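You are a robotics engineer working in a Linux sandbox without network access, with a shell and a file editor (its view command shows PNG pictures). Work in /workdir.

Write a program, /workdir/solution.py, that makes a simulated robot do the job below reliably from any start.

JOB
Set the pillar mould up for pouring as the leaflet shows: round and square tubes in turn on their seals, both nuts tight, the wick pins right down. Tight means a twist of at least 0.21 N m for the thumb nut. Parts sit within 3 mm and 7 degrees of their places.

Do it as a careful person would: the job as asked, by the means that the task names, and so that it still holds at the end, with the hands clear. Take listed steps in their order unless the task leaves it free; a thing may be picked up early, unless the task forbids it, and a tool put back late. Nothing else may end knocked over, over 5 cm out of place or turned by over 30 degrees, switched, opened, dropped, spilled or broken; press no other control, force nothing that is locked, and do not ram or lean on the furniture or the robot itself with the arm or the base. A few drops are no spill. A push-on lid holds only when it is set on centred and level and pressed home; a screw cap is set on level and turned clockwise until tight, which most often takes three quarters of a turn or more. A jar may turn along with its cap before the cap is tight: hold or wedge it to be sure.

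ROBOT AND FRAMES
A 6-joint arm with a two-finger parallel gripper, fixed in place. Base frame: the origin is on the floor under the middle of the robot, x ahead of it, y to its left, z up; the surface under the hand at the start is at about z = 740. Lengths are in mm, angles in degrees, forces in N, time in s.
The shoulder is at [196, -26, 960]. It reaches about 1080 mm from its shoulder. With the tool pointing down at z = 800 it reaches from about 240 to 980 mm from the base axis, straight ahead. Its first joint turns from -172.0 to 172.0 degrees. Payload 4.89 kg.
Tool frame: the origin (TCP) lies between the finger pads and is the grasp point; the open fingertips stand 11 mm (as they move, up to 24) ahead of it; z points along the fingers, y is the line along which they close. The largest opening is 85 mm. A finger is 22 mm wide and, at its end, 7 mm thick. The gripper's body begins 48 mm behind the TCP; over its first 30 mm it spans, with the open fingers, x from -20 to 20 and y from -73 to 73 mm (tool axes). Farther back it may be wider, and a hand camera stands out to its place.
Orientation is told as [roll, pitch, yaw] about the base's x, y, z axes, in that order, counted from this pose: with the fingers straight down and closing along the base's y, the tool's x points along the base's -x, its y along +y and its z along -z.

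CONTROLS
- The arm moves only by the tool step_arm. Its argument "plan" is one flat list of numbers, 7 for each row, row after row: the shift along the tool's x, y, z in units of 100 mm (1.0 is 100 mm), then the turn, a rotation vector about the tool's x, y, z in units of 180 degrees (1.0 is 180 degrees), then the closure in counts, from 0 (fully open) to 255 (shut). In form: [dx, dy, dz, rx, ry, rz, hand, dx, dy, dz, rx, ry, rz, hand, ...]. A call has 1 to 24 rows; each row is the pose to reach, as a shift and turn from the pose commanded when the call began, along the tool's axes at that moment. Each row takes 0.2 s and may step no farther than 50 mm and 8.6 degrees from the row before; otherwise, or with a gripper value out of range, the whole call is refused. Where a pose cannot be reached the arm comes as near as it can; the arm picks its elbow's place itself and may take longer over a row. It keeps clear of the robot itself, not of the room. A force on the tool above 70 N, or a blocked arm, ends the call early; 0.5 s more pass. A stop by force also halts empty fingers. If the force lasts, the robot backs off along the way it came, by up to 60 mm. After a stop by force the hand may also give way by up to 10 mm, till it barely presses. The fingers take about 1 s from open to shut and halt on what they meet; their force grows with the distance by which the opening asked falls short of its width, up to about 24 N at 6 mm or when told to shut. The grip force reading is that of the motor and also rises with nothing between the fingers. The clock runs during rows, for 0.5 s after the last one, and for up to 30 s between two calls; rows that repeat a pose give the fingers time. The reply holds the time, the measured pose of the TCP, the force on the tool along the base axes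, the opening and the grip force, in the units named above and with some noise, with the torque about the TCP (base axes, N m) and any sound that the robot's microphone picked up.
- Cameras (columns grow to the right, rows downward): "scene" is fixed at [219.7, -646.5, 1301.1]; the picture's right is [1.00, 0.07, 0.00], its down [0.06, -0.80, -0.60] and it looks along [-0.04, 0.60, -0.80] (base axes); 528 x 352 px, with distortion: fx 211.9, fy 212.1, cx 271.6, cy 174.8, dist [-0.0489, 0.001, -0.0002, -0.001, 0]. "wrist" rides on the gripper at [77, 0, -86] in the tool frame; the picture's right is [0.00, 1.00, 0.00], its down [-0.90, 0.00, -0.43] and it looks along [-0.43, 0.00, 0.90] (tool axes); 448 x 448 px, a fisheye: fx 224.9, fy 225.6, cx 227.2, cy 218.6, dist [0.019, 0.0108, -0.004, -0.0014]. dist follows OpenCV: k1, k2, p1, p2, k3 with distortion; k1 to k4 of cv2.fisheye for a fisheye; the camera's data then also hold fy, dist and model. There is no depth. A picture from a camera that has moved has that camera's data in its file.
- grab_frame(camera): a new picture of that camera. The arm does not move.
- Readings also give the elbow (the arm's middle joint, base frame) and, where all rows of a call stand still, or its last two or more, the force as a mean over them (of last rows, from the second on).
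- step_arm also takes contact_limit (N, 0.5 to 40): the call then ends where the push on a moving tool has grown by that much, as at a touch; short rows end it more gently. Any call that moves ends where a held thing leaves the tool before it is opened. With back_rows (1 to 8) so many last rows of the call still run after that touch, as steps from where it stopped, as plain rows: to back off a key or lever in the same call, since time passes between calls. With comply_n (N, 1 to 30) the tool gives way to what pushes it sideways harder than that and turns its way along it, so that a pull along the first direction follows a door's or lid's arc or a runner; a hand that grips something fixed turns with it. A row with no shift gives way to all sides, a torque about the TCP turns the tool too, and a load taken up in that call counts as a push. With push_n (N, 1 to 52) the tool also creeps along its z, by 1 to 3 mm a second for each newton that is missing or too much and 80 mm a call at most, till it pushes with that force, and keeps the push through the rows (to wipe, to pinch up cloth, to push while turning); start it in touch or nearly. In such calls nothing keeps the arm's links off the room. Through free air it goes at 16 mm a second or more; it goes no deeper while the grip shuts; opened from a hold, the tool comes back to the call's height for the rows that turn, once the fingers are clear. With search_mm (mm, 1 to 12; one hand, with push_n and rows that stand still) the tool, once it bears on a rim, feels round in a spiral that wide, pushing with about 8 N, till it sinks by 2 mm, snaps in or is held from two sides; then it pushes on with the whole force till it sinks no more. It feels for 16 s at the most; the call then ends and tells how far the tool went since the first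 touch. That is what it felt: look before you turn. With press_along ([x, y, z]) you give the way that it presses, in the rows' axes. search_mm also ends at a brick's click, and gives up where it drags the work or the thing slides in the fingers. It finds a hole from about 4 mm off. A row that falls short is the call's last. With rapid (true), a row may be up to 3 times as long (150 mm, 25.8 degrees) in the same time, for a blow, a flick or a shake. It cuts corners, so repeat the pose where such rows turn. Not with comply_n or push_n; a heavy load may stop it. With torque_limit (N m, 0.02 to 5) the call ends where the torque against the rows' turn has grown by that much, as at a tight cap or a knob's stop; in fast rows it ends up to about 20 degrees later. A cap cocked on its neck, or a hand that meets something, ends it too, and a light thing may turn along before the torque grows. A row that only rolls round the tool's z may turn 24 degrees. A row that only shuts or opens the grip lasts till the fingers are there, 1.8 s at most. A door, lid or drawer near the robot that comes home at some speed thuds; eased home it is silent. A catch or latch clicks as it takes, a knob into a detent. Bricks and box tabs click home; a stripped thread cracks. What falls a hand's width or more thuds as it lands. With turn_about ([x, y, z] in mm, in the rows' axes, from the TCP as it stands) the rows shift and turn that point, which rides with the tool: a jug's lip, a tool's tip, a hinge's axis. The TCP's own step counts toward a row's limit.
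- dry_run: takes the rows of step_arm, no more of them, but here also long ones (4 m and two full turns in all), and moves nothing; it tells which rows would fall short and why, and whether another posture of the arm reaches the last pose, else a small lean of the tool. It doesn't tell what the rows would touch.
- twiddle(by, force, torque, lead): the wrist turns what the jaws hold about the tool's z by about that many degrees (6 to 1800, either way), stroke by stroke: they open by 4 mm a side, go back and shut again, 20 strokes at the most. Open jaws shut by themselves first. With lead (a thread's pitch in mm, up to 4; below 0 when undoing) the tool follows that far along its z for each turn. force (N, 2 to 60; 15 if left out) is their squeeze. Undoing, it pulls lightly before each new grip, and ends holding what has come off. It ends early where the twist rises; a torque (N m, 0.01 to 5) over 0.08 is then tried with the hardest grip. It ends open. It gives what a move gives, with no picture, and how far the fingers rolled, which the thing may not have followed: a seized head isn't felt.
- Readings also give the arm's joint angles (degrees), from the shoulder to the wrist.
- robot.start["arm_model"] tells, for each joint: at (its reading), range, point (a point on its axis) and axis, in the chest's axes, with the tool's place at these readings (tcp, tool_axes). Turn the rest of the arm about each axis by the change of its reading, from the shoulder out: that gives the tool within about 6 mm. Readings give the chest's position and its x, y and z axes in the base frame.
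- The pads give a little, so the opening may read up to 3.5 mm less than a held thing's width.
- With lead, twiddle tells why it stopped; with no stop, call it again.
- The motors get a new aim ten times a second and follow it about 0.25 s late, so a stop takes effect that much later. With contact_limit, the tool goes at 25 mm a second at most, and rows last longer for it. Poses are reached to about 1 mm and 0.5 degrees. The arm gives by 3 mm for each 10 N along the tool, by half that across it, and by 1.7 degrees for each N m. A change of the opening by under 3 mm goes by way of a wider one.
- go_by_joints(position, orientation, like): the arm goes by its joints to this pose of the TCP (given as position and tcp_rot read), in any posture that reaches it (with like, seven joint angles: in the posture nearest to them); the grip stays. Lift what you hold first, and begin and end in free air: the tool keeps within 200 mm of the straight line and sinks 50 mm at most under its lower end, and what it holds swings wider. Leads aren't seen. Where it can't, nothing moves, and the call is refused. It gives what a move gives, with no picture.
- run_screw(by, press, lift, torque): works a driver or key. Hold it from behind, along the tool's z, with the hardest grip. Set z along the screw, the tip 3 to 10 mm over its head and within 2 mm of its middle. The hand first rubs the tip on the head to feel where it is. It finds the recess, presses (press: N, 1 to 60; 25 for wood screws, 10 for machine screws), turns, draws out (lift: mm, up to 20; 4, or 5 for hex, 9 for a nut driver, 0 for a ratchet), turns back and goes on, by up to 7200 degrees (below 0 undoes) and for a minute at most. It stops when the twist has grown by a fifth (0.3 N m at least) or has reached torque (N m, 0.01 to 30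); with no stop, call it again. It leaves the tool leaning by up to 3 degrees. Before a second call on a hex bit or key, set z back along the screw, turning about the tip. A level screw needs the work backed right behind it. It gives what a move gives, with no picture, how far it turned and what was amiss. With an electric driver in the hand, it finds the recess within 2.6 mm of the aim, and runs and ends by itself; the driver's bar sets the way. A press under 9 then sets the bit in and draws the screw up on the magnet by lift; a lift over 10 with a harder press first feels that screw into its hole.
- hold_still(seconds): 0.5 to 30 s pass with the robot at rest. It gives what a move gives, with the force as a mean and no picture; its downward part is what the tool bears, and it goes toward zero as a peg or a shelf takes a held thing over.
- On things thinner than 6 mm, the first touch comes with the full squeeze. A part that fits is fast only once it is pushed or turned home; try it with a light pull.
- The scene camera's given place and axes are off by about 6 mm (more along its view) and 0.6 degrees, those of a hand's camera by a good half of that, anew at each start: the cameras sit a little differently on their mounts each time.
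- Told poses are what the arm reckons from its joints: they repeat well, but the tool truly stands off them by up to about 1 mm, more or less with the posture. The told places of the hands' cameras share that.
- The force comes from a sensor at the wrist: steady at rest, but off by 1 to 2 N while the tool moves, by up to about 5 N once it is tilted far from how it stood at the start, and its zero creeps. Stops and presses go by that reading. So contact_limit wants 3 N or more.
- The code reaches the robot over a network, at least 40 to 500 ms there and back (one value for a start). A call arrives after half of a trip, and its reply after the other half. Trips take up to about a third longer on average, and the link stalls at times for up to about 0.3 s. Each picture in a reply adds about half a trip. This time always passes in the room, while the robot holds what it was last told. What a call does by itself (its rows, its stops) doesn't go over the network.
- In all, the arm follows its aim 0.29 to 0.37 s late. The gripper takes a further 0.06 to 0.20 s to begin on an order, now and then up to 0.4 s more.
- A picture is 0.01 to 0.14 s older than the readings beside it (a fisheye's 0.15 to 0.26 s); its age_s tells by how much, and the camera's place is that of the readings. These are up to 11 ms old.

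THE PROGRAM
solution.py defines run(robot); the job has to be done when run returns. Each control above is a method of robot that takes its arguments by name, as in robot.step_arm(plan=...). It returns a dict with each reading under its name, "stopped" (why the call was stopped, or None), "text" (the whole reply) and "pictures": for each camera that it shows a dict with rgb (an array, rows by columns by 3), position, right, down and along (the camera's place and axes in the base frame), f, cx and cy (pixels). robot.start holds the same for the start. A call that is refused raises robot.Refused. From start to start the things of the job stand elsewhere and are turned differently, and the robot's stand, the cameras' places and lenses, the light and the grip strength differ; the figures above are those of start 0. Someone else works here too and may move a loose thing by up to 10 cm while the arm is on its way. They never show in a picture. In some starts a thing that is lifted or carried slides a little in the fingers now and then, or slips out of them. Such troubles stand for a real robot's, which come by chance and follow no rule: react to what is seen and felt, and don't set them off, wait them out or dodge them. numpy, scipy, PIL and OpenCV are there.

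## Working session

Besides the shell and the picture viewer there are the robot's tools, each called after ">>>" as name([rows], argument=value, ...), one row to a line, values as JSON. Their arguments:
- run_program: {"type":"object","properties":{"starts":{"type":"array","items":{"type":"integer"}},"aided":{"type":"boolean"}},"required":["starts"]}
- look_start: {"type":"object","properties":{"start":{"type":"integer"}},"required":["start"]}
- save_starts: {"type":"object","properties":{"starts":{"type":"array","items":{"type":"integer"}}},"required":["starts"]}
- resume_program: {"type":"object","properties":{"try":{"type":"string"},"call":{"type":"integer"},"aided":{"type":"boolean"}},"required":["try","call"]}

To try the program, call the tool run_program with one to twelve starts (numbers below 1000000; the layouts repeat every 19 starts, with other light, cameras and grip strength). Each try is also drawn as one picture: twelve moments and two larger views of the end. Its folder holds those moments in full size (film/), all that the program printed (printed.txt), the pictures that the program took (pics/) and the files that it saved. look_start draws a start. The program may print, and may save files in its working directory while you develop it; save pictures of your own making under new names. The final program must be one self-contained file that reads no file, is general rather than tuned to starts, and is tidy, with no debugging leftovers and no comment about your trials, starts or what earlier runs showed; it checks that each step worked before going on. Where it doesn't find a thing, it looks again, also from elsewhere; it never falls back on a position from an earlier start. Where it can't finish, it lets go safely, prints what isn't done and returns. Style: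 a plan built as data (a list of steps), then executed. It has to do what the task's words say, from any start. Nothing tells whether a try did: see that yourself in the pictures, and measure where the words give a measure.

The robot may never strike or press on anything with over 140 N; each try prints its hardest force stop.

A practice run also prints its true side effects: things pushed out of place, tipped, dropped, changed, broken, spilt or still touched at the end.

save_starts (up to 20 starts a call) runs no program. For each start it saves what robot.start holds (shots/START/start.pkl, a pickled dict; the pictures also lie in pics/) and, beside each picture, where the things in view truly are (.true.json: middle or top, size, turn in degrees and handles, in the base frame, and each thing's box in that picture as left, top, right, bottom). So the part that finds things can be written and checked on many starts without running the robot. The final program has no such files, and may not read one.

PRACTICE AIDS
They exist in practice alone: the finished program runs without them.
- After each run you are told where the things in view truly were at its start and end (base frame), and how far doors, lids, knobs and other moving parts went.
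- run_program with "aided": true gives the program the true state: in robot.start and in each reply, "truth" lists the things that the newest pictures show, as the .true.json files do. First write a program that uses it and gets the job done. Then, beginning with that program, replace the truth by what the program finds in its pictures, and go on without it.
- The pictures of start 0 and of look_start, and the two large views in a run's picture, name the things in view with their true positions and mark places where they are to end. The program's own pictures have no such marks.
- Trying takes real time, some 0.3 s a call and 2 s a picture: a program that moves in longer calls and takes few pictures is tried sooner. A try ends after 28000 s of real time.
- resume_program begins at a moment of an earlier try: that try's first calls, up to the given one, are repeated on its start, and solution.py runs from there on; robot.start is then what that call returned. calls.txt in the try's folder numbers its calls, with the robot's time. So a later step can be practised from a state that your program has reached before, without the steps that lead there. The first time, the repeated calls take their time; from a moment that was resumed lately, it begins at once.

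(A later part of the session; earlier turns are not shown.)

```bash
cd /workdir && cat src/c_vision.py
```

```text
# ---------------------------------------------------------------- pictures

SHARP = 0.025   # the change of shade per pixel that counts as a full edge
SHADES = {
    "red": lambda r, g, b: r - g - np.abs(g - b),
    "blue": lambda r, g, b: 1.3 * (b - np.maximum(r, g)),
    "green": lambda r, g, b: 2 * (g - r - np.maximum(b - g, 0)),
    "brass": lambda r, g, b: np.minimum(r, g) - b + np.maximum(r - 1.15, 0),
    "wood": lambda r, g, b: 2 * np.minimum(r - g, g - b),
    "dark": lambda r, g, b: -(r + g + b) / 3,
    "black": lambda r, g, b: np.minimum.reduce([r, g, b]) / 2 - 1.5 * np.maximum.reduce([r, g, b]),
    "metal": lambda r, g, b: -(r + g + b) / 3,
}


class View:
    """A picture of the fisheye camera on the hand. The mount is the camera's pose in the tool frame."""

    def __init__(self, picture, hand, mount):
        self.focal = np.array([picture["f"], picture["fy"]])
        self.centre = np.array([picture["cx"], picture["cy"]])
        self.lens = np.r_[np.array(picture["dist"])[3::-1], 1]
        self.hand = hand
        self.rgb = balanced(picture["rgb"])
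        self.shades = {name: rule(*cv2.split(self.rgb)) for name, rule in SHADES.items()}
        self.remount(mount)

    def remount(self, mount):
        self.camera = self.hand.pose @ mount
        self.eye = self.camera[:3, 3]

    def project(self, points):
        rays = (points - self.eye) @ self.camera[:3, :3]
        aside = np.maximum(np.hypot(rays[..., 0], rays[..., 1]), 1e-9)
        angle = np.minimum(np.arctan2(aside, rays[..., 2]), 1.4)
        radius = angle * np.polyval(self.lens, angle ** 2)
        return rays[..., :2] * (radius / aside)[..., None] * self.focal + self.centre

    def within(self, pixels):
        size = np.array(self.rgb.shape[1::-1])
        return ((pixels > 4) & (pixels < size - 5)).all(axis=-1) & (length((pixels - self.centre) / self.focal) < 1.08)

    @cached_property
    def clear_of_hand(self):
        mask = np.ones(self.rgb.shape[:2], np.float32)
        eye = place(inverse(self.hand.pose), self.eye)
        for solid in self.hand.kind.solids:
            skin = place(self.hand.pose, solid.skin[solid.skin[:, 2] > eye[2]])
            cv2.fillConvexPoly(mask, cv2.convexHull(np.int32(np.round(self.project(skin)))), 0)
        return cv2.erode(mask, np.ones((5, 5)))

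    def shows(self, points, things=()):
        """Which of the points are in the picture and hidden neither by the hand nor by the things."""
        pixels = self.project(points)
        seen = self.within(pixels) & (sample(self.clear_of_hand, pixels[None])[0] > 0.5)
        for thing in things:
            local = place(inverse(thing.pose), np.vstack([self.eye, points]))
            for solid in thing.kind.solids + thing.kind.others:
                seen &= (1 - solid.entry(local[0], local[1:], 1.0)) * length(points - self.eye) < 4
        return seen


def camera_pose(picture):
    pose = shift(*picture["position"])
    pose[:3, :3] = Rotation.from_matrix(np.c_[picture["right"], picture["down"], picture["along"]]).as_matrix()
    return pose


def balanced(rgb):
    """The picture scaled so that the table, its largest light and colourless part, reads 1."""
    rgb = np.float32(rgb)
    pixels = rgb[::4, ::4].reshape(-1, 3)
    light = pixels[pixels.min(axis=1) >= np.percentile(pixels.min(axis=1), 75)]
    return rgb / np.maximum(np.median(light, axis=0), 1)


def sample(image, pixels, method=cv2.INTER_LINEAR):
    return cv2.remap(image, np.float32(pixels), None, method, borderMode=cv2.BORDER_REPLICATE)


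class Edges:
    """The edges that some things should show in a view among others; with None for these, hidden edges too."""

    def __init__(self, view, things, others=(), metal=False, steepest=90):
        self.view = view
        screens = None if others is None else [*things, *others]
        found = [edge for thing in things for edge in self.expected(thing, screens, metal)]
        points, directions, shades, self.total = zip(*found)
        self.total = sum(self.total)
        points, directions, shades = np.vstack(points), np.vstack(directions), np.concatenate(shades)
        keep = unit(view.eye - points)[:, 2] > np.cos(np.radians(steepest)) if steepest < 90 else slice(None)
        self.points, self.shades = points[keep], shades[keep]
        self.pixels = view.project(self.points)
        self.normals = unit(view.project(self.points + 0.1 * directions[keep]) - self.pixels)[:, ::-1] * [-1, 1]

    def expected(self, thing, screens, metal):
        kind = thing.kind
        eye = place(inverse(thing.pose), self.view.eye)
        loops = [(loop, "dark", None) for loop in kind.openings if eye[2] > loop[0, 2]]
        if kind.shade != "metal" or metal:
            loops += [(solid.outline(eye), kind.shade, solid) for solid in kind.solids]
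        yield np.empty((0, 3)), np.empty((0, 3)), np.empty(0, str), 1
        for loop, shade, own in loops:
            points, directions = along_loop(loop, 2 + np.ptp(loop[:, 0]) / 70)
            free = np.ones(len(points), bool)
            for solid in kind.solids:
                if own not in (None, solid):
                    free &= np.isinf(solid.entry(eye, points, 0.7))
            for solid in kind.others:
                free &= solid.entry(eye, points, 0.5) > 1
            points, directions = place(thing.pose, points[free]), directions[free] @ thing.pose[:3, :3].T
            seen = free[free]
            if screens and seen.any():
                seen = self.view.shows(points, [other for other in screens if other is not thing])
            yield points[seen], directions[seen], np.full(int(np.sum(seen)), shade), len(points)

    def across(self, motion):
        """How far a motion of the things takes each edge across itself, in pixels."""
        return ((self.view.project(place(motion, self.points)) - self.pixels) * self.normals).sum(axis=1)


class Scan:
    """The edges that the pictures have, up to so many pixels from each expected one."""
    STEP = 0.25

    def __init__(self, expected, reach):
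        self.offsets = np.arange(-reach, reach + self.STEP, self.STEP)
        slope = np.vstack([self.slope(edges) for edges in expected])
        crest = (slope == ndimage.maximum_filter1d(slope, 7, axis=1)) & (slope > 0.3 * SHARP)
        self.marks = crest * np.tanh(slope / SHARP)

    def slope(self, edges):
        spots = edges.pixels[:, None] + self.offsets[:, None] * edges.normals[:, None]
        slope = np.zeros(spots.shape[:2], np.float32)
        for shade in set(edges.shades):
            rows = edges.shades == shade
            values = sample(edges.view.shades[shade], spots[rows], cv2.INTER_CUBIC)
            fall = -ndimage.gaussian_filter1d(values, 0.7 / self.STEP, axis=1, order=1) / self.STEP
            slope[rows] = np.abs(fall) if shade == "metal" else fall
        return slope

    def nearest(self, offsets, width):
        """The marked edge that best matches each offset, and how well it does, from 0 to 1."""
        match = self.marks * np.exp(-((self.offsets - offsets[:, None]) / width) ** 4)
        return self.offsets[match.argmax(axis=1)], match.max(axis=1)

    def support(self, offsets, width):
        """How well each row of offsets agrees with the marks."""
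        spread = ndimage.maximum_filter1d(self.marks, 1 + 2 * int(width / 2 / self.STEP), axis=1)
        spread = ndimage.gaussian_filter1d(spread, width / 3 / self.STEP, axis=1)
        index = np.clip(np.rint((offsets - self.offsets[0]) / self.STEP), 0, len(self.offsets) - 1)
        return spread[np.arange(len(spread)), index.astype(int)].mean(axis=1)


@dataclass
class Fit:
    pose: np.ndarray
    quality: float = 0.0    # the share of the visible edges that the picture bears out
    seen: float = 0.0       # the share of the edges that is visible


def motion_in(frame, amounts):
    """Shifts along and turns about a frame's axes, as a motion in the base frame."""
    return frame @ shift(*amounts[:3]) @ turn(*amounts[3:6]) @ inverse(frame)


def fit(views, things, frame, spans, others=(), metal=False):
    """Moves the things as one, within the spans along and about a frame's axes, till they match the views.

    Gives the first thing's pose."""
    spans = np.array(spans, float)
    free = np.eye(6)[spans > 0]
    spans = spans[spans > 0]
    amounts = np.zeros(len(spans))
    for search in (spans, spans / 4, 0 * spans):
        done = motion_in(frame, amounts @ free)
        moved = [Thing(thing.kind, done @ thing.pose) for thing in things]
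        expected = [Edges(view, moved, others, metal) for view in views]
        if sum(len(edges.points) for edges in expected) < 8:
            return Fit(things[0].pose)
        nudges = [motion_in(frame, (amounts + step) @ free) @ inverse(done) for step in 0.1 * np.eye(len(spans))]
        rates = 10 * np.array([np.concatenate([edges.across(nudge) for edges in expected]) for nudge in nudges])
        reach = search * np.abs(rates).max(axis=1)
        scan = Scan(expected, min(np.ceil(length(reach)) + 4, 70))
        step = np.zeros(len(spans))
        if search.any():
            counts = np.clip(np.ceil(reach / 1.2), 1, int(6000 ** (1 / len(spans)) / 2)).astype(int)
            grid = lattice(*[np.arange(-n, n + 1) / n for n in counts])
            support = scan.support(grid * search @ rates, max(1.6, (reach / counts).max()))
            step = grid[np.argmax(support - 0.02 * length(grid))] * search
        for width in (2.0, 1.3, 1.0):
            offsets, match = scan.nearest(step @ rates, width)
            stay = 0.5 / spans ** 2
            step = np.linalg.solve(rates * match @ rates.T + np.diag(stay), rates @ (match * offsets) - stay * amounts)
        amounts = amounts + step
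    match = scan.nearest(step @ rates, 1.5)[1]
    seen = len(match) / sum(edges.total for edges in expected)
    return Fit(motion_in(frame, amounts @ free) @ things[0].pose, match.mean(), seen)


def fit_level(view, things, reach, twist, others=(), metal=False):
    """A fit for things that can only have slid and turned on what they stand on."""
    twist = twist if things[0].kind.symmetry or things[0].lying else 0
    return fit([view], things, shift(*things[0].middle), (reach, reach, 0, 0, 0, twist), others, metal)
```

```bash
cd /workdir && cat src/d_finding.py src/e_fallen.py
```

```text
# ---------------------------------------------------------------- finding things

@dataclass
class Pattern:
    """Pairs of points on a level plane: a thing's shade is strong at the first of each and weak at the second."""
    height: float
    strong: np.ndarray
    weak: np.ndarray
    turn_step: float = 15
    cell: float = 2.5
    thicken: int = 1


def dots(loop, count):
    return along_loop(loop, length(np.roll(loop, 1, axis=0) - loop).sum() / (count + 0.01))[0]


def ringed(section, height, strong, weak, count=16):
    return Pattern(height, dots(section(strong, 0), count), dots(section(weak, 0), count))


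def striped(height, half_length, weak):
    sides = list(itertools.product(np.linspace(-half_length, half_length, 9), (-weak, weak)))
    ends = [-half_length, half_length] * 3
    strong = [(x, 0, 0) for x, _ in sides] + [(x, 0, 0) for x in ends]
    weak = [(x, y, 0) for x, y in sides] + [(x + np.sign(x) * 1.5 * weak, 0, 0) for x in ends]
    return Pattern(height, np.array(strong), np.array(weak), turn_step=4, cell=4)


def pocket_dots(half):
    return np.vstack([dots(square(half, 0), 12) + [x, 0, 0] for x in POCKETS])


PATTERNS = {
    BASE: Pattern(17, pocket_dots(25.5), pocket_dots(11), turn_step=3, cell=3, thicken=3),
    RACK: striped(25, 98, 42),
    BAR: striped(10, 158, 20),
    ROUND_SEAL: ringed(square, 10, 19, 32),
    SQUARE_SEAL: ringed(square, 10, 19, 32),
    NUT: ringed(circle, 12, 11, 21),
    ROUND_TUBE: ringed(circle, 65, 15, 21),
    SQUARE_TUBE: ringed(square, 65, 15, 21),
}


def spot(view, kind, around, radius, count):
    """Rough poses of things on the table that may be of a kind, the likeliest first."""
    pattern = PATTERNS[kind]
    margin = int(max(length(pattern.weak).max(), length(pattern.strong).max()) / pattern.cell) + 2
    size = 2 * int(radius / pattern.cell) + 1
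    axis = (np.arange(size + 2 * margin) - size // 2 - margin) * pattern.cell
    plane = np.stack(np.meshgrid(around[0] + axis, around[1] + axis, TABLE + pattern.height), -1)[:, :, 0]
    pixels = view.project(plane)
    shade = cv2.dilate(sample(view.shades[kind.shade], pixels), np.ones((pattern.thicken,) * 2)) / 0.15
    usable = view.within(pixels) & (sample(view.clear_of_hand, pixels) > 0.5) & (unit(view.eye - plane)[..., 2] > 0.5)

    def at(image, offset):
        return image[offset[1]:offset[1] + size, offset[0]:offset[0] + size]

    yaws = np.arange(0, kind.symmetry or 1, pattern.turn_step)
    scores = np.zeros((len(yaws), size, size), np.float32)
    for score, yaw in zip(scores, yaws):
        strong, weak = (margin + np.rint(place(turn(z=yaw), points) / pattern.cell).astype(int)
                        for points in (pattern.strong, pattern.weak))
        for a, b in zip(strong, weak):
            score += np.clip(at(shade, a) - at(shade, b), -1, 1) * (at(usable, a) & at(usable, b))
    scores = ndimage.gaussian_filter(scores / len(pattern.weak), (0.5, 0.7, 0.7), mode=("wrap", "nearest", "nearest"))
    best = scores.max(axis=0)
    poses = []
    while len(poses) < count and best.max() > 0.5:
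        row, column = np.unravel_index(best.argmax(), best.shape)
        poses.append(on_table(*plane[row + margin, column + margin, :2], yaws[scores[:, row, column].argmax()]))
        cv2.circle(best, (int(column), int(row)), int(32 / pattern.cell), 0, -1)
    return poses


def looks_right(view, thing):
    """Tells nuts and tubes from other things of their size and shade, by their dark insides."""
    ring = PATTERNS[thing.kind].strong
    points = np.array([ring, 0.6 * ring, 0.15 * ring]) + thing.kind.height * UP
    colours = sample(view.rgb, view.project(place(thing.pose, points)))
    if thing.kind is NUT:
        return colours[2, :, 0].min() < 0.62 * np.median(colours[0, :, 0])
    if thing.kind.shade == "metal":
        tint = np.ptp(ndimage.uniform_filter1d(colours, 3, axis=1, mode="wrap"), axis=2)
        return np.percentile(tint, 90) < 0.042 and np.percentile(colours, 85) < 0.58
    return True


def detect(view, kinds, around, radius, others):
    """The things of some kinds that stand upright on the table."""
    found = []
    for kind in kinds:
        long = kind.symmetry == 180
        for pose in spot(view, kind, around, radius, 2 if long else 14):
            match = fit_level(view, [Thing(kind, pose)], *((16, 4) if long else (7, 15)), others)
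            thing = Thing(kind, match.pose)
            if match.quality > (0.8 if long else 0.66) and match.seen > 0.7 and looks_right(view, thing):
                whole = fit_level(view, [thing], 1, 0, others, metal=True)
                if whole.quality > 0.48:
                    found.append((match.quality + whole.quality, thing))
    things = []
    for _, thing in sorted(found, key=lambda pair: -pair[0]):
        if not any(same_place(thing, other) for other in things):
            things.append(thing)
    return things


def same_place(a, b):
    if a.kind is b.kind and a.kind.symmetry == 180:
        return True
    return a.kind.shade == b.kind.shade and length(a.middle - b.middle) < (45 if a.kind.shade == "metal" else 25)


def leaning_pin(view, pose):
    """A fit for a pin, which leans a little in its hole."""
    return fit([view], [Thing(PIN, pose)], pose @ shift(z=17), (0, 0, 0, 3, 3, 0))


def seal_cluster(pictures):
    """Roughly where red and blue things lie near each other on the table, or None."""
    axis = np.arange(-1100, 1100, 8.0)
    plane = np.stack(np.meshgrid(axis, axis, TABLE + 10), -1)[:, :, 0]
    heat = np.zeros(plane.shape[:2])
    for picture in pictures.values():
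        rays = place(inverse(camera_pose(picture)), plane)
        angle = np.minimum(np.arctan2(length(rays[..., :2]), rays[..., 2]), 1.5)
        radius = angle if picture.get("model") == "fisheye" else np.tan(angle)
        pixels = unit(rays[..., :2]) * radius[..., None] * picture["f"] + [picture["cx"], picture["cy"]]
        colours = cv2.split(cv2.remap(balanced(picture["rgb"]), np.float32(pixels), None, cv2.INTER_LINEAR))
        red, blue = (ndimage.gaussian_filter(1.0 * (SHADES[name](*colours) > 0.22), 12) for name in ("red", "blue"))
        heat += np.sqrt(red * blue) * (length(plane[..., :2]) > 300)
    return plane.reshape(-1, 3)[heat.argmax()] if heat.max() > 0.003 else None


def calibrate(views, base, mount):
    """The base's pose and the camera's mount that make the pocket walls agree in all the views."""
    def unpack(amounts):
        return base @ shift(*amounts[:2]) @ turn(z=amounts[2]), mount @ shift(*amounts[3:6]) @ turn(*amounts[6:])

    def errors(amounts):
        pose, trial = unpack(amounts)
        misses = [amounts[3:6] / 10, amounts[6:]]
        for view, points, pixels, normals in sightings:
            view.remount(trial)
            misses.append(((view.project(place(pose, points)) - pixels) * normals).sum(axis=1))
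        return np.concatenate(misses)

    amounts = np.zeros(9)
    for width in (3.0, 2.0, 1.3):
        sightings = []
        for view in views:
            pose, trial = unpack(amounts)
            view.remount(trial)
            if not amounts.any():
                pose = fit(view, [Thing(BASE, pose)], pose, (10, 10, 6, 0, 0, 2)).pose
            edges = Edges(view, [Thing(BASE, pose)], steepest=45)
            offsets, match = Scan([edges], 5).nearest(np.zeros(len(edges.points)), width)
            pixels = edges.pixels + offsets[:, None] * edges.normals
            good = match > 0.4
            sightings.append((view, place(inverse(pose), edges.points[good]), pixels[good], edges.normals[good]))
        amounts = least_squares(errors, amounts, loss="soft_l1", f_scale=0.3, max_nfev=15).x
    return unpack(amounts)


# ---------------------------------------------------------------- finding what has fallen

class EdgeMap:
    """A view's edges in one shade, sorted by the way they face, for trying out very many poses."""
    WAYS = 16

    def __init__(self, view, shade):
        image = view.shades[shade]
        fall = -np.dstack([ndimage.gaussian_filter(image, 0.8, order=order) for order in ((0, 1), (1, 0))])
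        slope, pixels = length(fall), np.indices(image.shape)[::-1].transpose(1, 2, 0)
        crest = (slope >= sample(slope, pixels + unit(fall))) & (slope >= sample(slope, pixels - unit(fall)))
        marks = np.tanh(slope / SHARP) * (crest & (slope > 0.3 * SHARP) & view.within(pixels)) * view.clear_of_hand
        facing = np.moveaxis(unit(fall) @ circle(1, 0, self.WAYS)[:, :2].T, 2, 0)
        layers = marks * ((np.abs(facing) if shade == "metal" else facing) > 0.9)
        self.layers = np.float32([cv2.dilate(layer, np.ones((3, 3))) for layer in layers])

    def at(self, pixels, normals):
        ways = np.rint(np.arctan2(normals[..., 1], normals[..., 0]) * self.WAYS / 2 / np.pi).astype(int)
        columns, rows = np.moveaxis(np.clip(np.rint(pixels), 0, min(self.layers.shape[1:]) - 1).astype(int), -1, 0)
        return self.layers[ways, rows, columns]


def likely_poses(views, kind, tilts, around, heights):
    """Poses of a thing near a point, on the table or above it, that several views agree on; the likeliest first."""
    maps = {(view, shade): EdgeMap(view, shade) for view in views for shade in {kind.shade, "dark"}}
    offsets = lattice(np.arange(-39, 40, 3), np.arange(-39, 40, 3), heights)
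    step = np.clip(900 / np.ptp(kind.solids[0].corners, axis=0).max() // 1, 3, 30)
    hits = []
    for tilt, cell in itertools.product(tilts, around[:2] + 80 * lattice(range(-2, 3), range(-2, 3))):
        for yaw in np.arange(0, 360 if tilt % 180 else kind.symmetry or 1, step):
            thing, scores = Thing(kind, on_table(*cell, yaw) @ kind.resting(tilt)), np.zeros((len(views), len(offsets)))
            for score, view in zip(scores, views):
                edges = Edges(view, [thing], None, metal=True)
                moves = view.project(thing.middle + offsets) - view.project(thing.middle)
                for shade in set(edges.shades):
                    rows = np.flatnonzero(edges.shades == shade)[::2]
                    found = maps[view, shade].at(edges.pixels[rows] + moves[:, None], edges.normals[rows])
                    score += found.sum(axis=1) * 2 / edges.total
            scores = np.sort(scores, axis=0)[-2:].mean(axis=0) + 0.3 * scores.min(axis=0)
            hits.append((scores.max(), shift(*offsets[scores.argmax()]) @ thing.pose))
    return [pose for _, pose in sorted(hits, key=lambda hit: -hit[0])]


def with_shaft(views, head):
    """The pose of a pin whose head is at a point, going by the lines that lead away from it."""
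    yaws, tilts = np.radians(lattice(np.arange(0, 360, 1.5), np.arange(1.5, 100, 1.5))).T
    axes = np.c_[np.cos(yaws) * np.sin(tilts), np.sin(yaws) * np.sin(tilts), np.cos(tilts)]
    axes = axes[head[2] - 95 * axes[:, 2] > TABLE - 4]
    points, score = head - np.arange(16, 90, 4)[:, None, None] * axes, 0
    for view, lines in views.items():
        sides = view.project(points + np.multiply.outer([-1.6, 1.6], unit(np.cross(points - view.eye, axes))))
        score = score + lines.at(sides, sides[0] - sides[1]).min(axis=0).mean(axis=0)
    axis = axes[score.argmax()]
    return shift(*head) @ turn(z=bearing(axis)) @ turn(y=angle_between(axis, UP)) @ shift(z=-95.6)


def has_room(thing, others):
    return all(other.distance(thing.skin) > -5 and not same_place(thing, other) for other in others)


def levelled(thing):
    """The thing with its y axis level, as fingers that close along a level line will turn it."""
    pose = min((thing.pose @ turn(z=angle) for angle in thing.kind.turns(1)), key=lambda pose: abs(pose[2, 1]))
    pose = motion_in(shift(*thing.middle) @ turn(z=bearing(pose[:3, 1])), [0, 0, 0, 0, np.degrees(pose[2, 1]), 0]) @ pose
    return Thing(thing.kind, pose)


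def find_fallen(views, kind, around, others):
    """The thing of a kind that lies near a point, any way up and perhaps propped on something, or None."""
    if kind is PIN:
        lines = {view: EdgeMap(view, "metal") for view in views}
        heads = []
        for pose in likely_poses(views, PIN, (65,), around, np.arange(-36, 85, 5)):
            if not any(same_place(Thing(PIN, pose), other) for other in others + heads):
                heads.append(Thing(PIN, pose))
        heads = [Thing(PIN, fit(views, [head], shift(*head.middle), (3, 3, 6, 0, 0, 0), others).pose) for head in heads[:12]]
        poses = [with_shaft(lines, head.middle) for head in heads]
    else:
        poses = likely_poses(views, kind, (0, *kind.tumbles), around, np.arange(0, 37, 6))
    found = []
    for pose in itertools.islice((pose for pose in poses if has_room(Thing(kind, pose), others)), 25):
        pieces = [Thing(kind, pose)] + [Thing(SHAFT, pose)] * (kind is PIN)
        frame = shift(*pieces[0].middle)
        accounts = [(0.0, (3, 3, 5, 3, 3, 3) if kind in (PIN, BAR) else (4, 4, 6, 16, 16, 10))]
        if kind is not PIN and pieces[0].skin[:, 2].min() < TABLE + 7:
            accounts.append((0.1, (5, 5, 0, 0, 0, 12)))
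        for bonus, spans in accounts:
            down = shift(z=TABLE - pieces[0].skin[:, 2].min()) if bonus else np.eye(4)
            match = fit(views, [Thing(piece.kind, down @ pose) for piece in pieces], frame, spans, others, metal=True)
            thing = Thing(kind, match.pose)
            if kind is PIN:
                match.quality = min(match.quality, fit(views, [thing], frame, (0.5, 0.5, 0, 0, 0, 0), others).quality)
            if match.seen > 0.4 and has_room(thing, others) and thing.skin[:, 2].min() > TABLE - 5:
                found.append((match.quality + bonus, thing))
    found.sort(key=lambda pair: -pair[0])
    return found
```

```bash
cd /workdir && cat src/f_arm.py src/g_grasp.py
```

```text
# ---------------------------------------------------------------- the arm

class Setback(Exception):
    """A step didn't go as it should."""


def posture(position, ahead):
    """The tool's pose with the last joint at zero, and how much farther the arm could stretch."""
    wrist = position - 242 * ahead - [60, 0, 960]
    swing = np.arctan2(wrist[1], wrist[0]) - np.arcsin(134 / max(length(wrist[:2]), 135))
    outward, sideways = np.array([np.cos(swing), np.sin(swing), 0]), np.array([-np.sin(swing), np.cos(swing), 0])
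    x = unit(np.cross(sideways, ahead))
    pose = shift(*position)
    pose[:3, :3] = np.c_[x, np.cross(ahead, x), ahead]
    return pose, 806 - length(wrist + 100 * x - 134 * sideways - 10 * outward)


def spare_reach(pose):
    return posture(pose[:3, 3], pose[:3, 2])[1]


def wrist_roll(pose):
    """The angle of the last joint."""
    return bearing((inverse(posture(pose[:3, 3], pose[:3, 2])[0]) @ pose)[:3, 0])


def wrist_joints(pose):
    """The middles of the wrist's two knuckles and of the forearm's end."""
    knuckles = place(posture(pose[:3, 3], pose[:3, 2])[0], [[0, 0, -242], [100, 0, -242]])
    return np.vstack([knuckles, knuckles[1] + 134 * unit(np.cross(knuckles[0], UP))])


def rotation_vector(pose):
    return Rotation.from_matrix(pose[:3, :3]).as_rotvec(degrees=True)


def path(start, goal, stride):
    """Poses on a straight line, along which the last joint stays within its range."""
    rolls = wrist_roll(start), wrist_roll(goal)
    count = max(1, int(np.ceil(length(goal[:3, 3] - start[:3, 3]) / stride)))
    while True:
        poses = []
        for share in np.arange(1, count + 1) / count:
            ahead, position = (start + share * (goal - start))[:3, 2:].T
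            poses.append(posture(position, unit(ahead))[0] @ turn(z=np.interp(share, (0, 1), rolls)))
        sharpest = max(length(rotation_vector(inverse(a) @ b)) for a, b in zip([start] + poses, poses))
        if sharpest < 8.4:
            return poses
        count = max(count + 1, int(count * sharpest / 8.4))


class Arm:
    """Moves the tool to poses in the base frame. The aim is the pose that the robot was last told."""
    ROLL_LIMIT = 165

    def __init__(self, robot):
        self.robot = robot
        self.reply = robot.start
        self.aim = self.pose
        self.aim_known = False
        self.opening = self.gap

    @property
    def pose(self):
        roll, pitch, yaw = self.reply["tcp_rot"]
        return shift(*self.reply["position"]) @ turn(z=yaw) @ turn(y=pitch) @ turn(x=roll) @ turn(y=180)

    @property
    def gap(self):
        return self.reply["finger_gap"]

    def follow(self, poses, **options):
        """Goes through the poses, one a row. Tells whether it got to the end."""
        closure = np.clip(round((85.2 - self.opening) / 0.3325), 0, 255)
        for first in range(0, len(poses), 24):
            batch = poses[first:first + 24]
            steps = [inverse(self.aim) @ pose for pose in batch]
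            rows = [[*step[:3, 3] / 100, *rotation_vector(step) / 180, closure] for step in steps]
            self.reply = self.robot.step_arm(plan=np.ravel(rows).tolist(), **options)
            self.aim = batch[-1]
            if self.reply["stopped"] or "push_n" in options or length(self.pose[:3, 3] - self.aim[:3, 3]) > 6:
                self.aim, self.aim_known = self.pose, False
                return False
        return True

    def trace(self, poses):
        if not self.follow(poses):
            raise Setback(self.reply["stopped"] or "the arm fell short of its goal")

    def move(self, goal, stride=45, settle=False):
        self.trace(path(self.aim, goal, stride) + [goal] * settle)

    def feel_to(self, goal, stride, force):
        """Moves till it touches something. Tells whether the way was free."""
        return self.follow(path(self.aim, goal, stride), contact_limit=force)

    def rise(self, by, **options):
        self.move(shift(z=by) @ self.aim, **options)

    def roll(self, by, stride=24, sink=0.0, **options):
        count = max(1, int(np.ceil(abs(by) / stride)))
        return self.follow([self.aim @ shift(z=sink * k / count) @ turn(z=by * k / count)
                            for k in range(1, count + 1)], **options)

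    def press_down(self, force, **options):
        self.follow([self.aim] * 3, push_n=force, press_along=(-UP @ self.aim[:3, :3]).tolist(), **options)

    def screw(self, torque, pitch):
        """Turns what is between the fingers clockwise. Tells whether the twist rose to the torque."""
        self.reply = self.robot.twiddle(by=1200, force=24, torque=torque, lead=pitch)
        self.aim, self.aim_known, self.opening = self.pose, False, self.gap
        return "rose to the torque" in self.reply["text"]

    def set_fingers(self, opening):
        self.opening = opening
        self.follow([self.aim])

    def fix_aim(self):
        """After a stop the aim is known only roughly; telling it anew, in free air, makes it exact."""
        if not self.aim_known:
            angles = Rotation.from_matrix((self.aim @ turn(y=180))[:3, :3]).as_euler("xyz", degrees=True)
            self.reply = self.robot.go_by_joints(position=self.aim[:3, 3].tolist(), orientation=angles.tolist(),
                                                 like=self.reply["joint angles"])
            self.aim_known = True


# ---------------------------------------------------------------- choosing how to hold and carry things

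TRAVEL_HEIGHT = 135     # over the table; all that stands on it is lower
CLUTTER_HEIGHT = 34     # of the small things on the table that don't belong to the job
LEANS = (0, 10, -10, 20, -20, 30, -30, 38, -38, 46, -46, 54, -54, 60, -60)


@dataclass
class Grasp:
    thing: Thing
    pose: np.ndarray
    opening: int
    merit: float


def slant(tool, thing):
    """The angle between the hand's axis and the thing's; 0 for a grasp from its top."""
    return angle_between(-tool[:3, 2], thing.pose[:3, 2])


def clearance(pose, gap, obstacles):
    """The room that the hand and the wrist have, to some points and to the table."""
    hand, joints = gripper(gap), wrist_joints(pose)
    near = place(inverse(pose), obstacles[length(obstacles - pose[:3, 3]) < 250])
    rooms = [place(pose, solid.corners)[:, 2].min() - TABLE - 4 for solid in hand.solids[2:] + hand.others]
    rooms += [solid.distance(near).min() for solid in hand.solids + hand.others if len(near)]
    rooms += [min(joint[2] - TABLE - 20, length(obstacles - joint).min()) - 62 for joint in joints]
    return min(rooms)


def aloft(pose):
    """The pose above this one at which the empty hand can travel, drawn in if out of reach."""
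    return within_reach(shift(z=TABLE + TRAVEL_HEIGHT - place(pose, gripper(20).skin)[:, 2].min()) @ pose)


def within_reach(pose):
    while spare_reach(pose) < 0:
        pose = shift(*-2 * unit(pose[:2, 3])) @ pose
    return pose


def workable(pose, lift):
    """Whether the arm can take the pose and rise from it."""
    return (min(spare_reach(pose), spare_reach(shift(z=lift) @ pose)) > 0
            and abs(wrist_roll(pose)) < Arm.ROLL_LIMIT and length(wrist_joints(pose)[0, :2]) > 330)


def off_table(pose, gap):
    """The tool's pose, raised if the fingertips would touch the table."""
    lowest = place(pose, gripper(round(gap)).solids[0].corners)[:, 2].min()
    return shift(z=max(0, TABLE + 1.5 - lowest)) @ pose


def grasp_pose(thing, yaw, lean):
    """The fingers close along a level line, and the hand leans about that line."""
    kind = thing.kind
    pads = place(thing.pose, [0, 0, min(kind.tips + 11, kind.height - 7) if thing.lying else kind.tips + 11])
    level = shift(*pads) @ turn(z=bearing(thing.pose[:3, 1]) - 90 + yaw)
    return off_table(level @ turn(y=180 + lean) @ shift(z=11 - fingertip(kind.width)), kind.width)


def best_grasp(thing, obstacles, hand):
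    """The grasp with room for the hand that comes most nearly from the thing's top, or None."""
    options = []
    either_end = [Thing(thing.kind, thing.pose @ shift(z=thing.kind.height) @ turn(y=180))]
    for taken in [thing] + either_end * (thing.lying and thing.kind.shade == "metal"):
        for yaw, lean in itertools.product((0, 180) if thing.lying else thing.kind.turns(15), LEANS):
            pose = grasp_pose(taken, yaw, lean)
            camera_outward = unit(pose[:2, 3]) @ pose[:2, 0]
            cost = 0.3 * slant(pose, taken) + 0.01 * abs(wrist_roll(pose) - wrist_roll(hand)) + 4 * max(camera_outward, 0)
            options += [Grasp(taken, pose, round(thing.kind.width + spare), -cost - extra)
                        for spare, extra in ((16, 0), (8, 3))]
    best = None
    for grasp in sorted(options, key=lambda grasp: -grasp.merit):
        if best and grasp.merit <= best.merit:
            break
        room = clearance(grasp.pose, grasp.opening, obstacles) if workable(grasp.pose, 45) else 0
        grasp.merit += min(room - 8, 0)
        if room > 1 and (not best or grasp.merit > best.merit):
            best = grasp
    return best


class Relief:
    """The heights of the things on the table, each made wider by a margin."""
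    CELL, SPAN = 2, 1300

    def __init__(self, obstacles):
        heights = np.full((2 * self.SPAN // self.CELL,) * 2, TABLE + CLUTTER_HEIGHT, np.float32)
        np.maximum.at(heights, self.cells(obstacles), obstacles[:, 2])
        self.heights = cv2.dilate(heights, cv2.getStructuringElement(cv2.MORPH_ELLIPSE, (9, 9)))

    def cells(self, points):
        return tuple(((points[:, :2] + self.SPAN) // self.CELL).astype(int).T)

    def lift(self, points):
        """How far the points have to rise, or may sink, to pass just over everything."""
        return (self.heights[self.cells(points)] + 6 - points[:, 2]).max()


def low_route(start, goal, held, obstacles, stride=15):
    """A way for the held thing that keeps low, so that it can't fall far: round tall things rather than over them."""
    relief, load = Relief(obstacles), np.vstack([held.skin, gripper(round(held.kind.width)).skin])
    load = load[load[:, 2] > -150]
    level = shift(z=start[2, 3] - goal[2, 3]) @ goal
    routes = []
    detours = [(0, 0)] + list(itertools.product((70, 120, 190), range(0, 360, 30)))
    for (distance, direction), turned in itertools.product(detours, (goal, start)):
        via = shift(*level[:3, 3] - turned[:3, 3] + place(turn(z=direction), [distance, 0, 0])) @ turned
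        if not workable(via, 0) and not np.allclose(via, level):
            continue
        poses = [start] + path(start, via, stride) + path(via, level, stride)
        lifts = ndimage.maximum_filter1d([relief.lift(place(pose, load)) for pose in poses], 3)
        poses = [shift(z=lift) @ pose for lift, pose in zip(lifts, poses)]
        drops = np.array([place(pose, held.skin)[:, 2].min() - TABLE for pose in poses])
        routes.append(((drops ** 2).sum() * (1 if min(map(spare_reach, poses)) > 0 else 100), poses))
    poses = [within_reach(pose) for pose in min(routes, key=lambda route: route[0])[1]]
    poses = [start, poses[0], *poses, poses[-1], goal]
    return [pose for a, b in zip(poses, poses[1:]) for pose in path(a, b, stride + 2)]
```

```bash
cd /workdir && cat src/j_job.py
```

```text
# ---------------------------------------------------------------- the job

@dataclass(frozen=True)
class Seat:
    """A part's place on the mould base."""
    kind: Kind
    along: float
    height: float
    entry: float    # the height at which the part meets what guides it

    @property
    def pose(self):
        return shift(self.along, 0, self.height)

    @property
    def depth(self):
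        return self.entry - self.height

    def __str__(self):
        return f"the {self.kind.name} {self.along:+.0f} mm from the middle"


class Bench:
    """The robot at the table, with what it knows of the things there."""

    def __init__(self, robot):
        self.robot = robot
        self.arm = Arm(robot)
        self.mount = inverse(self.arm.pose) @ camera_pose(robot.start["pictures"]["wrist"])
        self.base = None
        self.fitted = []        # the seats that are filled
        self.loose = []
        self.held = None        # with its pose in the tool frame
        self.emptied = []       # where things were picked up
        self.fallen = set()     # the kinds of which one has slipped out of the fingers

    @property
    def mould(self):
        return [Thing(BASE, self.base)] + [Thing(seat.kind, self.base @ seat.pose) for seat in self.fitted]

    def in_hand(self):
        return [Thing(self.held.kind, self.arm.pose @ self.held.pose)] if self.held else []

    def obstacles(self, but=None):
        loose = [thing for thing in self.loose if not (but and same_place(thing, but))]
        return np.vstack([thing.skin for thing in self.mould + [Thing(LEAFLET, self.base)] + loose])

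    def look(self):
        picture = self.robot.grab_frame(camera="wrist")["pictures"]["wrist"]
        return View(picture, Thing(gripper(round(self.arm.gap)), self.arm.pose), self.mount)

    def lift_clear(self):
        clear = aloft(self.arm.aim)
        if clear[2, 3] > self.arm.aim[2, 3] + 3:
            self.arm.move(clear, stride=35)
        self.arm.fix_aim()

    def travel(self, goal, opening=None):
        """Takes the empty hand to a pose at or above the travel height."""
        self.lift_clear()
        if opening is not None:
            self.arm.opening = opening
        self.arm.move(goal, stride=48, settle=True)

    def carry(self, goal):
        self.arm.trace(low_route(self.arm.aim, goal, self.held, self.obstacles()) + [goal])
        self.arm.fix_aim()

    def look_from(self, point, yaw, height, opening):
        self.travel(within_reach(hand_down(*point[:2], yaw, height)), opening)
        return self.look()

    def find_base(self):
        """Looks round till the empty base is in full view."""
        hint = seal_cluster(self.robot.start["pictures"])
        hint = self.arm.aim[:3, 3] if hint is None else hint
        distance = np.clip(length(hint[:2]) + 100, 550, 720)
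        for swing in (0, -30, 30, -60, 60, -90, 90):
            point = place(turn(z=bearing(hint) + swing), [distance, 0, 0])
            for _ in range(2):
                view = self.look_from(point, bearing(point), 340, 0)
                fits = [fit_level(view, [Thing(BASE, pose)], 10, 4) for pose in spot(view, BASE, view.eye, 480, 3)]
                best = max(fits, key=lambda match: match.quality * match.seen, default=None)
                if not best or best.quality < 0.6:
                    break
                if best.quality * best.seen > 0.87:
                    return best.pose
                point = best.pose[:3, 3]
        raise Setback("the mould base is nowhere to be seen")

    def measure_base(self):
        """Finds the base and, from views all round it, its exact pose and the camera's mount."""
        base = self.find_base()
        if base[:2, 1] @ base[:2, 3] > 0:
            base = base @ turn(z=180)
        facing = bearing(-base[:3, 1])
        views = [self.look_from(place(base, [along, aside, 0]), facing, 175, 85)
                 for along, aside in ((-130, -20), (130, -20), (0, -100))]
        self.travel(hand_down(*base[:2, 3], facing - 90, 160))
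        for yaw in (facing - 90, facing, facing + 90):
            self.arm.move(hand_down(*base[:2, 3], yaw, 88), settle=True)
            views.append(self.look())
        base, mount = calibrate(views, base, self.mount)
        for view in views:
            view.remount(mount)
            match = fit_level(view, [Thing(BASE, base)], 3, 1)
            if match.quality < 0.6 or apart(match.pose, base) > 1.2:
                raise Setback("the views of the mould base disagree")
        self.base, self.mount = base, mount

    def observe(self, view):
        """Brings the list of loose things up to date."""
        others = self.mould + self.in_hand() + [Thing(LEAFLET, self.base)]
        things = [thing for thing in detect(view, LOOSE_KINDS, view.eye, view.eye[2] - TABLE, others)
                  if angle_between(view.eye - thing.middle, UP) < 50 and apart(thing.pose, self.base) < 520]
        for old in self.loose:
            if old.kind is not PIN and not any(same_place(old, thing) for thing in things):
                match = fit_level(view, [old], 4, 4, others + things)
                if match.quality > 0.5 or match.seen < 0.5 or angle_between(view.eye - old.middle, UP) > 50:
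                    things.append(old)
        for rack in [thing for thing in things if thing.kind is RACK]:
            for hole in RACK_HOLES:
                pin = Thing(PIN, rack.pose @ shift(hole, 0, 6.3))
                match = leaning_pin(view, pin.pose)
                plain = match.seen > 0.6 and angle_between(view.eye - pin.middle, UP) < 50
                plain = plain and view.shows(pin.middle[None], others)[0]
                if match.quality > 0.55 if plain else any(same_place(pin, old) for old in self.loose):
                    things.append(pin)
        self.loose = things

    def survey(self, wanted=None):
        """Looks over the table from high up, and then from lower down till a thing of the wanted kind is seen."""
        high = [(-200, -40, 0, 300), (0, 20, 0, 300), (230, -20, 0, 300), (230, -170, 90, 300)]
        low = [(along, aside, yaw, 200) for aside, yaw, way in ((-170, -90, -1), (0, 0, 1), (170, 0, -1))
               for along in (-300, -100, 100, 300)[::way]]
        for index, (along, aside, yaw, height) in enumerate(high + low):
            if index >= len(high) and (wanted is None or any(thing.kind is wanted for thing in self.loose)):
                break
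            point = place(self.base, [along, aside, 0])
            self.observe(self.look_from(point, bearing(point) + yaw, height, 0))

    def track_mould(self, view):
        """Follows the mould if it has been nudged."""
        match = fit([view], self.mould, self.base, (8, 8, 0, 0, 0, 2), self.in_hand() + self.loose)
        if match.quality < 0.4:
            raise Setback("the mould is not where it was")
        here = self.arm.aim[:3, 3]
        if match.seen > 0.2 and length(place(match.pose @ inverse(self.base), here) - here) > 2.8:
            self.base = match.pose

    def choose(self, kind, near=None):
        things = [thing for thing in self.loose if thing.kind is kind and (not near or same_place(thing, near))]
        grasps = [best_grasp(thing, self.obstacles(but=thing), self.arm.aim) for thing in things]
        return max(filter(None, grasps), default=None,
                   key=lambda grasp: grasp.merit - apart(grasp.thing.pose, self.base) / 50)

    def approach(self, kind, near=None):
        """Hovers over a thing of a kind, and gives a grasp that a fresh picture bears out."""
        grasp = self.choose(kind, near)
        for _ in range(6):
            if not grasp:
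                self.survey(kind)
                grasp = self.choose(kind)
            if not grasp:
                break
            self.travel(aloft(grasp.pose), grasp.opening)
            self.observe(self.look())
            planned, grasp = grasp, self.choose(kind, grasp.thing) or self.choose(kind)
            if grasp and apart(grasp.thing.pose, planned.thing.pose) < 12:
                return grasp
        raise Setback(f"no {kind.name} is to be seen where the hand can take it")

    def pick(self, kind, near=None):
        arm, grasp = self.arm, self.approach(kind, near)
        thing = grasp.thing
        self.travel(aloft(grasp.pose), grasp.opening)
        arm.move(shift(z=36) @ grasp.pose, stride=25)
        if not arm.feel_to(grasp.pose, 4, 7) and arm.pose[2, 3] > grasp.pose[2, 3] + 2:
            raise Setback(f"the fingers met something on their way to the {kind.name}")
        view = self.look()
        in_rack = kind is PIN and not thing.lying
        match = leaning_pin(view, thing.pose) if in_rack else fit_level(view, [thing], 6, 8, metal=True)
        self.loose = [other for other in self.loose if not same_place(other, thing)]
        if match.quality < 0.45 or length(Thing(kind, match.pose).middle - thing.middle) > 4:
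            raise Setback(f"the {kind.name} is not between the fingers")
        planned, seen = inverse(grasp.pose) @ thing.pose, inverse(arm.pose) @ match.pose
        arm.set_fingers(0)
        if abs(arm.gap - kind.width) > 4:
            raise Setback(f"the fingers did not close on the {kind.name}")
        squeezed = turn(y=np.clip(rotation_vector(seen @ inverse(planned))[1], -1.5, 1.5)) @ planned
        squeezed[:3, 3] = seen[:3, 3] * [1, 0, 1]
        self.held = Thing(kind, squeezed)
        self.emptied.append(thing.middle[:2])

    def check_hold(self, view):
        """Measures how the held thing sits in the fingers, taking the simplest account that fits."""
        thing, = self.in_hand()
        pads = self.arm.pose @ shift(z=fingertip(thing.kind.width) - 8)
        accounts = [(0.3, 0.3, 0, 0, 0, 0), (0, 0.3, 14, 0, 0, 0), (7, 0, 12, 0, 14, 0)]
        fits = [fit([view], [thing], pads, spans, metal=True) for spans in accounts[:2 if thing.kind is PIN else 3]]
        best = max(match.quality for match in fits)
        if best < 0.45:
            raise Setback(f"the {thing.kind.name} is askew in the fingers")
        self.held.pose = inverse(self.arm.pose) @ next(match.pose for match in fits if match.quality > 0.7 * best)

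    def let_go(self):
        self.arm.set_fingers(self.held.kind.width + 8)
        self.held = None
        self.arm.rise(32, stride=15, settle=True)

    def free_spot(self):
        """Where and how the held thing can be put on the table, as nearly upright as can be, and taken up again."""
        kind, obstacles, hand = self.held.kind, self.obstacles(), self.arm.aim
        corners = [*self.emptied, *place(self.base, [[x, 0, 0] for x in STUDS])[:, :2]]
        spots = np.unique([np.round((a + b) / 50) * 25 for a, b in itertools.combinations(corners * 2, 2)], axis=0)
        room = np.array([length(obstacles[:, :2] - spot).min() for spot in spots])
        costs = length(spots - hand[:2, 3]) / 30 + length(spots - self.base[:2, 3]) / 10 - np.minimum(room, 80)
        spots = [spot for spot in spots[costs.argsort()] if spare_reach(hand_down(*spot, 0, 200)) > 20][:25]
        for tilt, spot in itertools.product((0, *kind.tumbles)[kind is PIN:], spots):
            facing = bearing(inverse(self.held.pose)[:3, 1]) - 90
            things = [Thing(kind, on_table(*spot, yaw) @ kind.resting(tilt) @ turn(z=side - facing))
                      for yaw in range(0, 360, 20) for side in (0, 180)]
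            options = [(thing.pose @ inverse(self.held.pose), thing) for thing in things]
            for pose, thing in sorted(options, key=lambda option: abs(wrist_roll(option[0]) - wrist_roll(hand))
                                      + 2 * angle_between(option[0][:3, 2], hand[:3, 2])):
                pose = off_table(pose, kind.width)
                if angle_between(pose[:3, 2], -UP) > 61 or not workable(pose, 45):
                    continue
                around = place(inverse(thing.pose), obstacles)
                if (min(solid.distance(around).min() for solid in kind.solids + kind.others) > 12
                        and clearance(pose, round(kind.width + 8), obstacles) > 3):
                    again = best_grasp(thing, obstacles, pose)
                    if again and slant(again.pose, again.thing) < max(tilt - 50, 1):
                        return pose, thing
        raise Setback(f"there is no room to put the {kind.name} down")

    def set_down(self):
        pose, thing = self.free_spot()
        self.carry(shift(z=CLUTTER_HEIGHT + 6) @ pose)
        self.arm.feel_to(shift(z=-3) @ pose, 3, 4)
        self.let_go()
        self.loose.append(thing)
        return thing

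    def tool_at(self, seat, turned):
        """The tool's pose with the held part in its seat."""
        return self.base @ seat.pose @ turn(z=turned) @ inverse(self.held.pose)

    def way_round(self, seat):
        """How to turn the held part so that the hand has room; by choice the fingers close across the mould."""
        across = 90 - bearing(inverse(self.held.pose)[:3, 1])
        choices = []
        for aside in (0, 180, 90, 270) if seat.kind is PIN else (0, 180):
            pose = self.tool_at(seat, across + aside)
            room = clearance(shift(z=4) @ pose, round(seat.kind.width + 8), self.obstacles())
            if workable(pose, seat.depth + 10) and room > 0:
                turning = abs(wrist_roll(pose) - wrist_roll(self.arm.aim))
                choices.append((turning + 2 * (aside % 180) - 30 * min(room, 5), across + aside))
        if not choices:
            raise Setback(f"the hand has no room to fit {seat}")
        return min(choices)[1]

    def insert(self, seat):
        arm, turned = self.arm, self.way_round(seat)
        self.carry(shift(z=seat.depth + 14) @ self.tool_at(seat, turned))
        view = self.look()
        self.check_hold(view)
        self.track_mould(view)
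        pads, gripped = shift(z=fingertip(seat.kind.width) - 8), self.held.pose
        for swing in (3, -3, 6, -6, 9, -9, 0) if seat.kind is PIN else (0, 0, 0):
            goal = self.tool_at(seat, turned)
            if self.push_home(seat, goal):
                return self.let_go()
            arm.rise(goal[2, 3] + seat.depth + 8 - arm.aim[2, 3], stride=10, settle=True)
            arm.fix_aim()
            if seat.kind is PIN:
                self.held.pose = motion_in(pads, [0, 0, 0, 0, swing, 0]) @ gripped
            else:
                self.check_hold(self.look())
        raise Setback(f"{seat} will not go home")

    def push_home(self, seat, goal):
        """Lowers the held part into its seat, feeling round for the way in. Tells whether it went home."""
        arm = self.arm
        arm.move(shift(z=seat.depth + 3) @ goal)
        entered = arm.feel_to(shift(z=seat.depth - 5) @ goal, 1.5, 4 if seat.kind is PIN else 6)
        if entered:
            arm.feel_to(shift(z=-2) @ goal, 4 if seat.kind is PIN else 1.5, 6)
        if arm.pose[2, 3] > goal[2, 3] + 1.8 and (entered or seat.kind is not PIN):
            arm.press_down(10, search_mm=3)
        return arm.pose[2, 3] < goal[2, 3] + 1.8

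    def sits(self, seat, view):
        """Whether the view shows the part in its seat. If so, it is noted as fitted."""
        thing = Thing(seat.kind, self.base @ seat.pose)
        match = fit_level(view, [thing], 4, 3, self.mould)
        if match.quality > 0.5 and apart(match.pose, thing.pose) < 3:
            self.fitted.append(seat)
        return seat in self.fitted

    def in_the_way(self, seat):
        """The loose parts that stand where the hand has to go to fill a seat."""
        poses = [grasp_pose(Thing(seat.kind, self.base @ seat.pose), yaw, 0) for yaw in (0, 180)]
        return [thing for thing in self.loose if thing.kind not in (RACK, PIN, seat.kind)
                and max(clearance(pose, round(seat.kind.width + 8), thing.skin) for pose in poses) < 1]

    def install(self, seat):
        for thing in self.in_the_way(seat):
            self.pick(thing.kind, near=thing)
            self.set_down()
        self.pick(seat.kind)
        for _ in range(4):
            if slant(np.eye(4), self.held) > (42 if seat.kind is PIN else 15):
                self.pick(seat.kind, near=self.set_down())
        self.insert(seat)
        if not self.sits(seat, self.look()):
            raise Setback(f"{seat} is not to be seen in its seat")

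    def straddle_nut(self, seat, roll):
        """Brings the open fingers down round a nut on its stud, with the last joint at an angle."""
        position = place(self.base @ seat.pose, [0, 0, NUT.tips + fingertip(NUT.width)])
        pose = posture(position, -UP)[0] @ turn(z=roll)
        self.travel(aloft(pose), NUT.width + 10)
        if not self.arm.feel_to(pose, 5, 7):
            raise Setback(f"the fingers met something on their way to {seat}")

    def run_down(self, started, home):
        """Spins a nut down its stud in long strokes, till it is at or near the bar."""
        arm, stroke = self.arm, 312
        self.straddle_nut(started, -stroke / 2)
        for count in range(6):
            if count:
                arm.roll(-stroke)
            arm.set_fingers(NUT.width - 2.8)
            free = arm.roll(stroke, sink=THREAD_PITCH * stroke / 360, torque_limit=0.13)
            arm.set_fingers(NUT.width + 9)
            if not free:
                break
        self.fitted[self.fitted.index(started)] = home

    def tighten(self, seat):
        """Turns a nut till the twist is well over what is asked; a weak grip settles for a smaller margin."""
        for margin in (1.45, 1.45, 1.3, 1.15):
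            self.straddle_nut(seat, -60)
            if self.arm.screw(margin * NUT_TWIST, THREAD_PITCH):
                return
        raise Setback(f"{seat} does not get tight")

    def stand_clear(self):
        """Puts down what the hand holds, opens it and lifts it clear of everything."""
        if self.held and abs(self.arm.gap - self.held.kind.width) < 5:
            self.set_down()
        self.held = None
        if self.arm.gap > self.arm.opening + 1:
            self.arm.set_fingers(self.arm.gap + 10)
        self.lift_clear()


THREAD_PITCH = 1.25
NUT_TWIST = 0.21
LOOSE_KINDS = (ROUND_SEAL, SQUARE_SEAL, ROUND_TUBE, SQUARE_TUBE, BAR, NUT, RACK)
SEAL_SEATS = [Seat(kind, x, 14, 19) for kind, x in zip(itertools.cycle((ROUND_SEAL, SQUARE_SEAL)), POCKETS)]
TUBE_SEATS = [Seat(kind, x, 27, 35) for kind, x in zip(itertools.cycle((ROUND_TUBE, SQUARE_TUBE)), POCKETS)]
BAR_SEAT = Seat(BAR, 0, 92, 120)
NUT_STARTS = [Seat(NUT, x, 113, 120) for x in STUDS]
NUT_SEATS = [Seat(NUT, x, 106, 120) for x in STUDS]
PIN_SEATS = [Seat(PIN, x, 19, 106) for x in POCKETS]

PLAN = [
    ("find the mould base", Bench.measure_base),
    ("find the parts", Bench.survey),
    *[("fit the seals", Bench.install, seat) for seat in SEAL_SEATS],
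    *[("fit the tubes", Bench.install, seat) for seat in TUBE_SEATS],
    ("fit the clamp bar", Bench.install, BAR_SEAT),
    *[("put the nuts on", Bench.install, seat) for seat in NUT_STARTS],
    *[("run the nuts down", Bench.run_down, start, seat) for start, seat in zip(NUT_STARTS[::-1], NUT_SEATS[::-1])],
    *[("tighten the nuts", Bench.tighten, seat) for seat in NUT_SEATS * 2],
    *[("fit the wick pins", Bench.install, seat) for seat in PIN_SEATS],
    ("take the hand away", Bench.stand_clear),
]
TRIES = 5


def carry_out(bench, name, action, *arguments):
    """Tries a step, and again from a safe state after each setback. Tells whether it worked."""
    for tried in range(TRIES):
        try:
            if tried:
                bench.stand_clear()
            action(bench, *arguments)
            return True
        except (Setback, bench.robot.Refused) as setback:
            print(f"{name}: {setback}")
    return False


def run(robot):
    bench = Bench(robot)
    for index, step in enumerate(PLAN):
        if not carry_out(bench, *step):
            carry_out(bench, "let go", Bench.stand_clear)
            print("Not done:", "; ".join(dict.fromkeys(name for name, *_ in PLAN[index:])))
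            return
    print("The mould is set up.")
```

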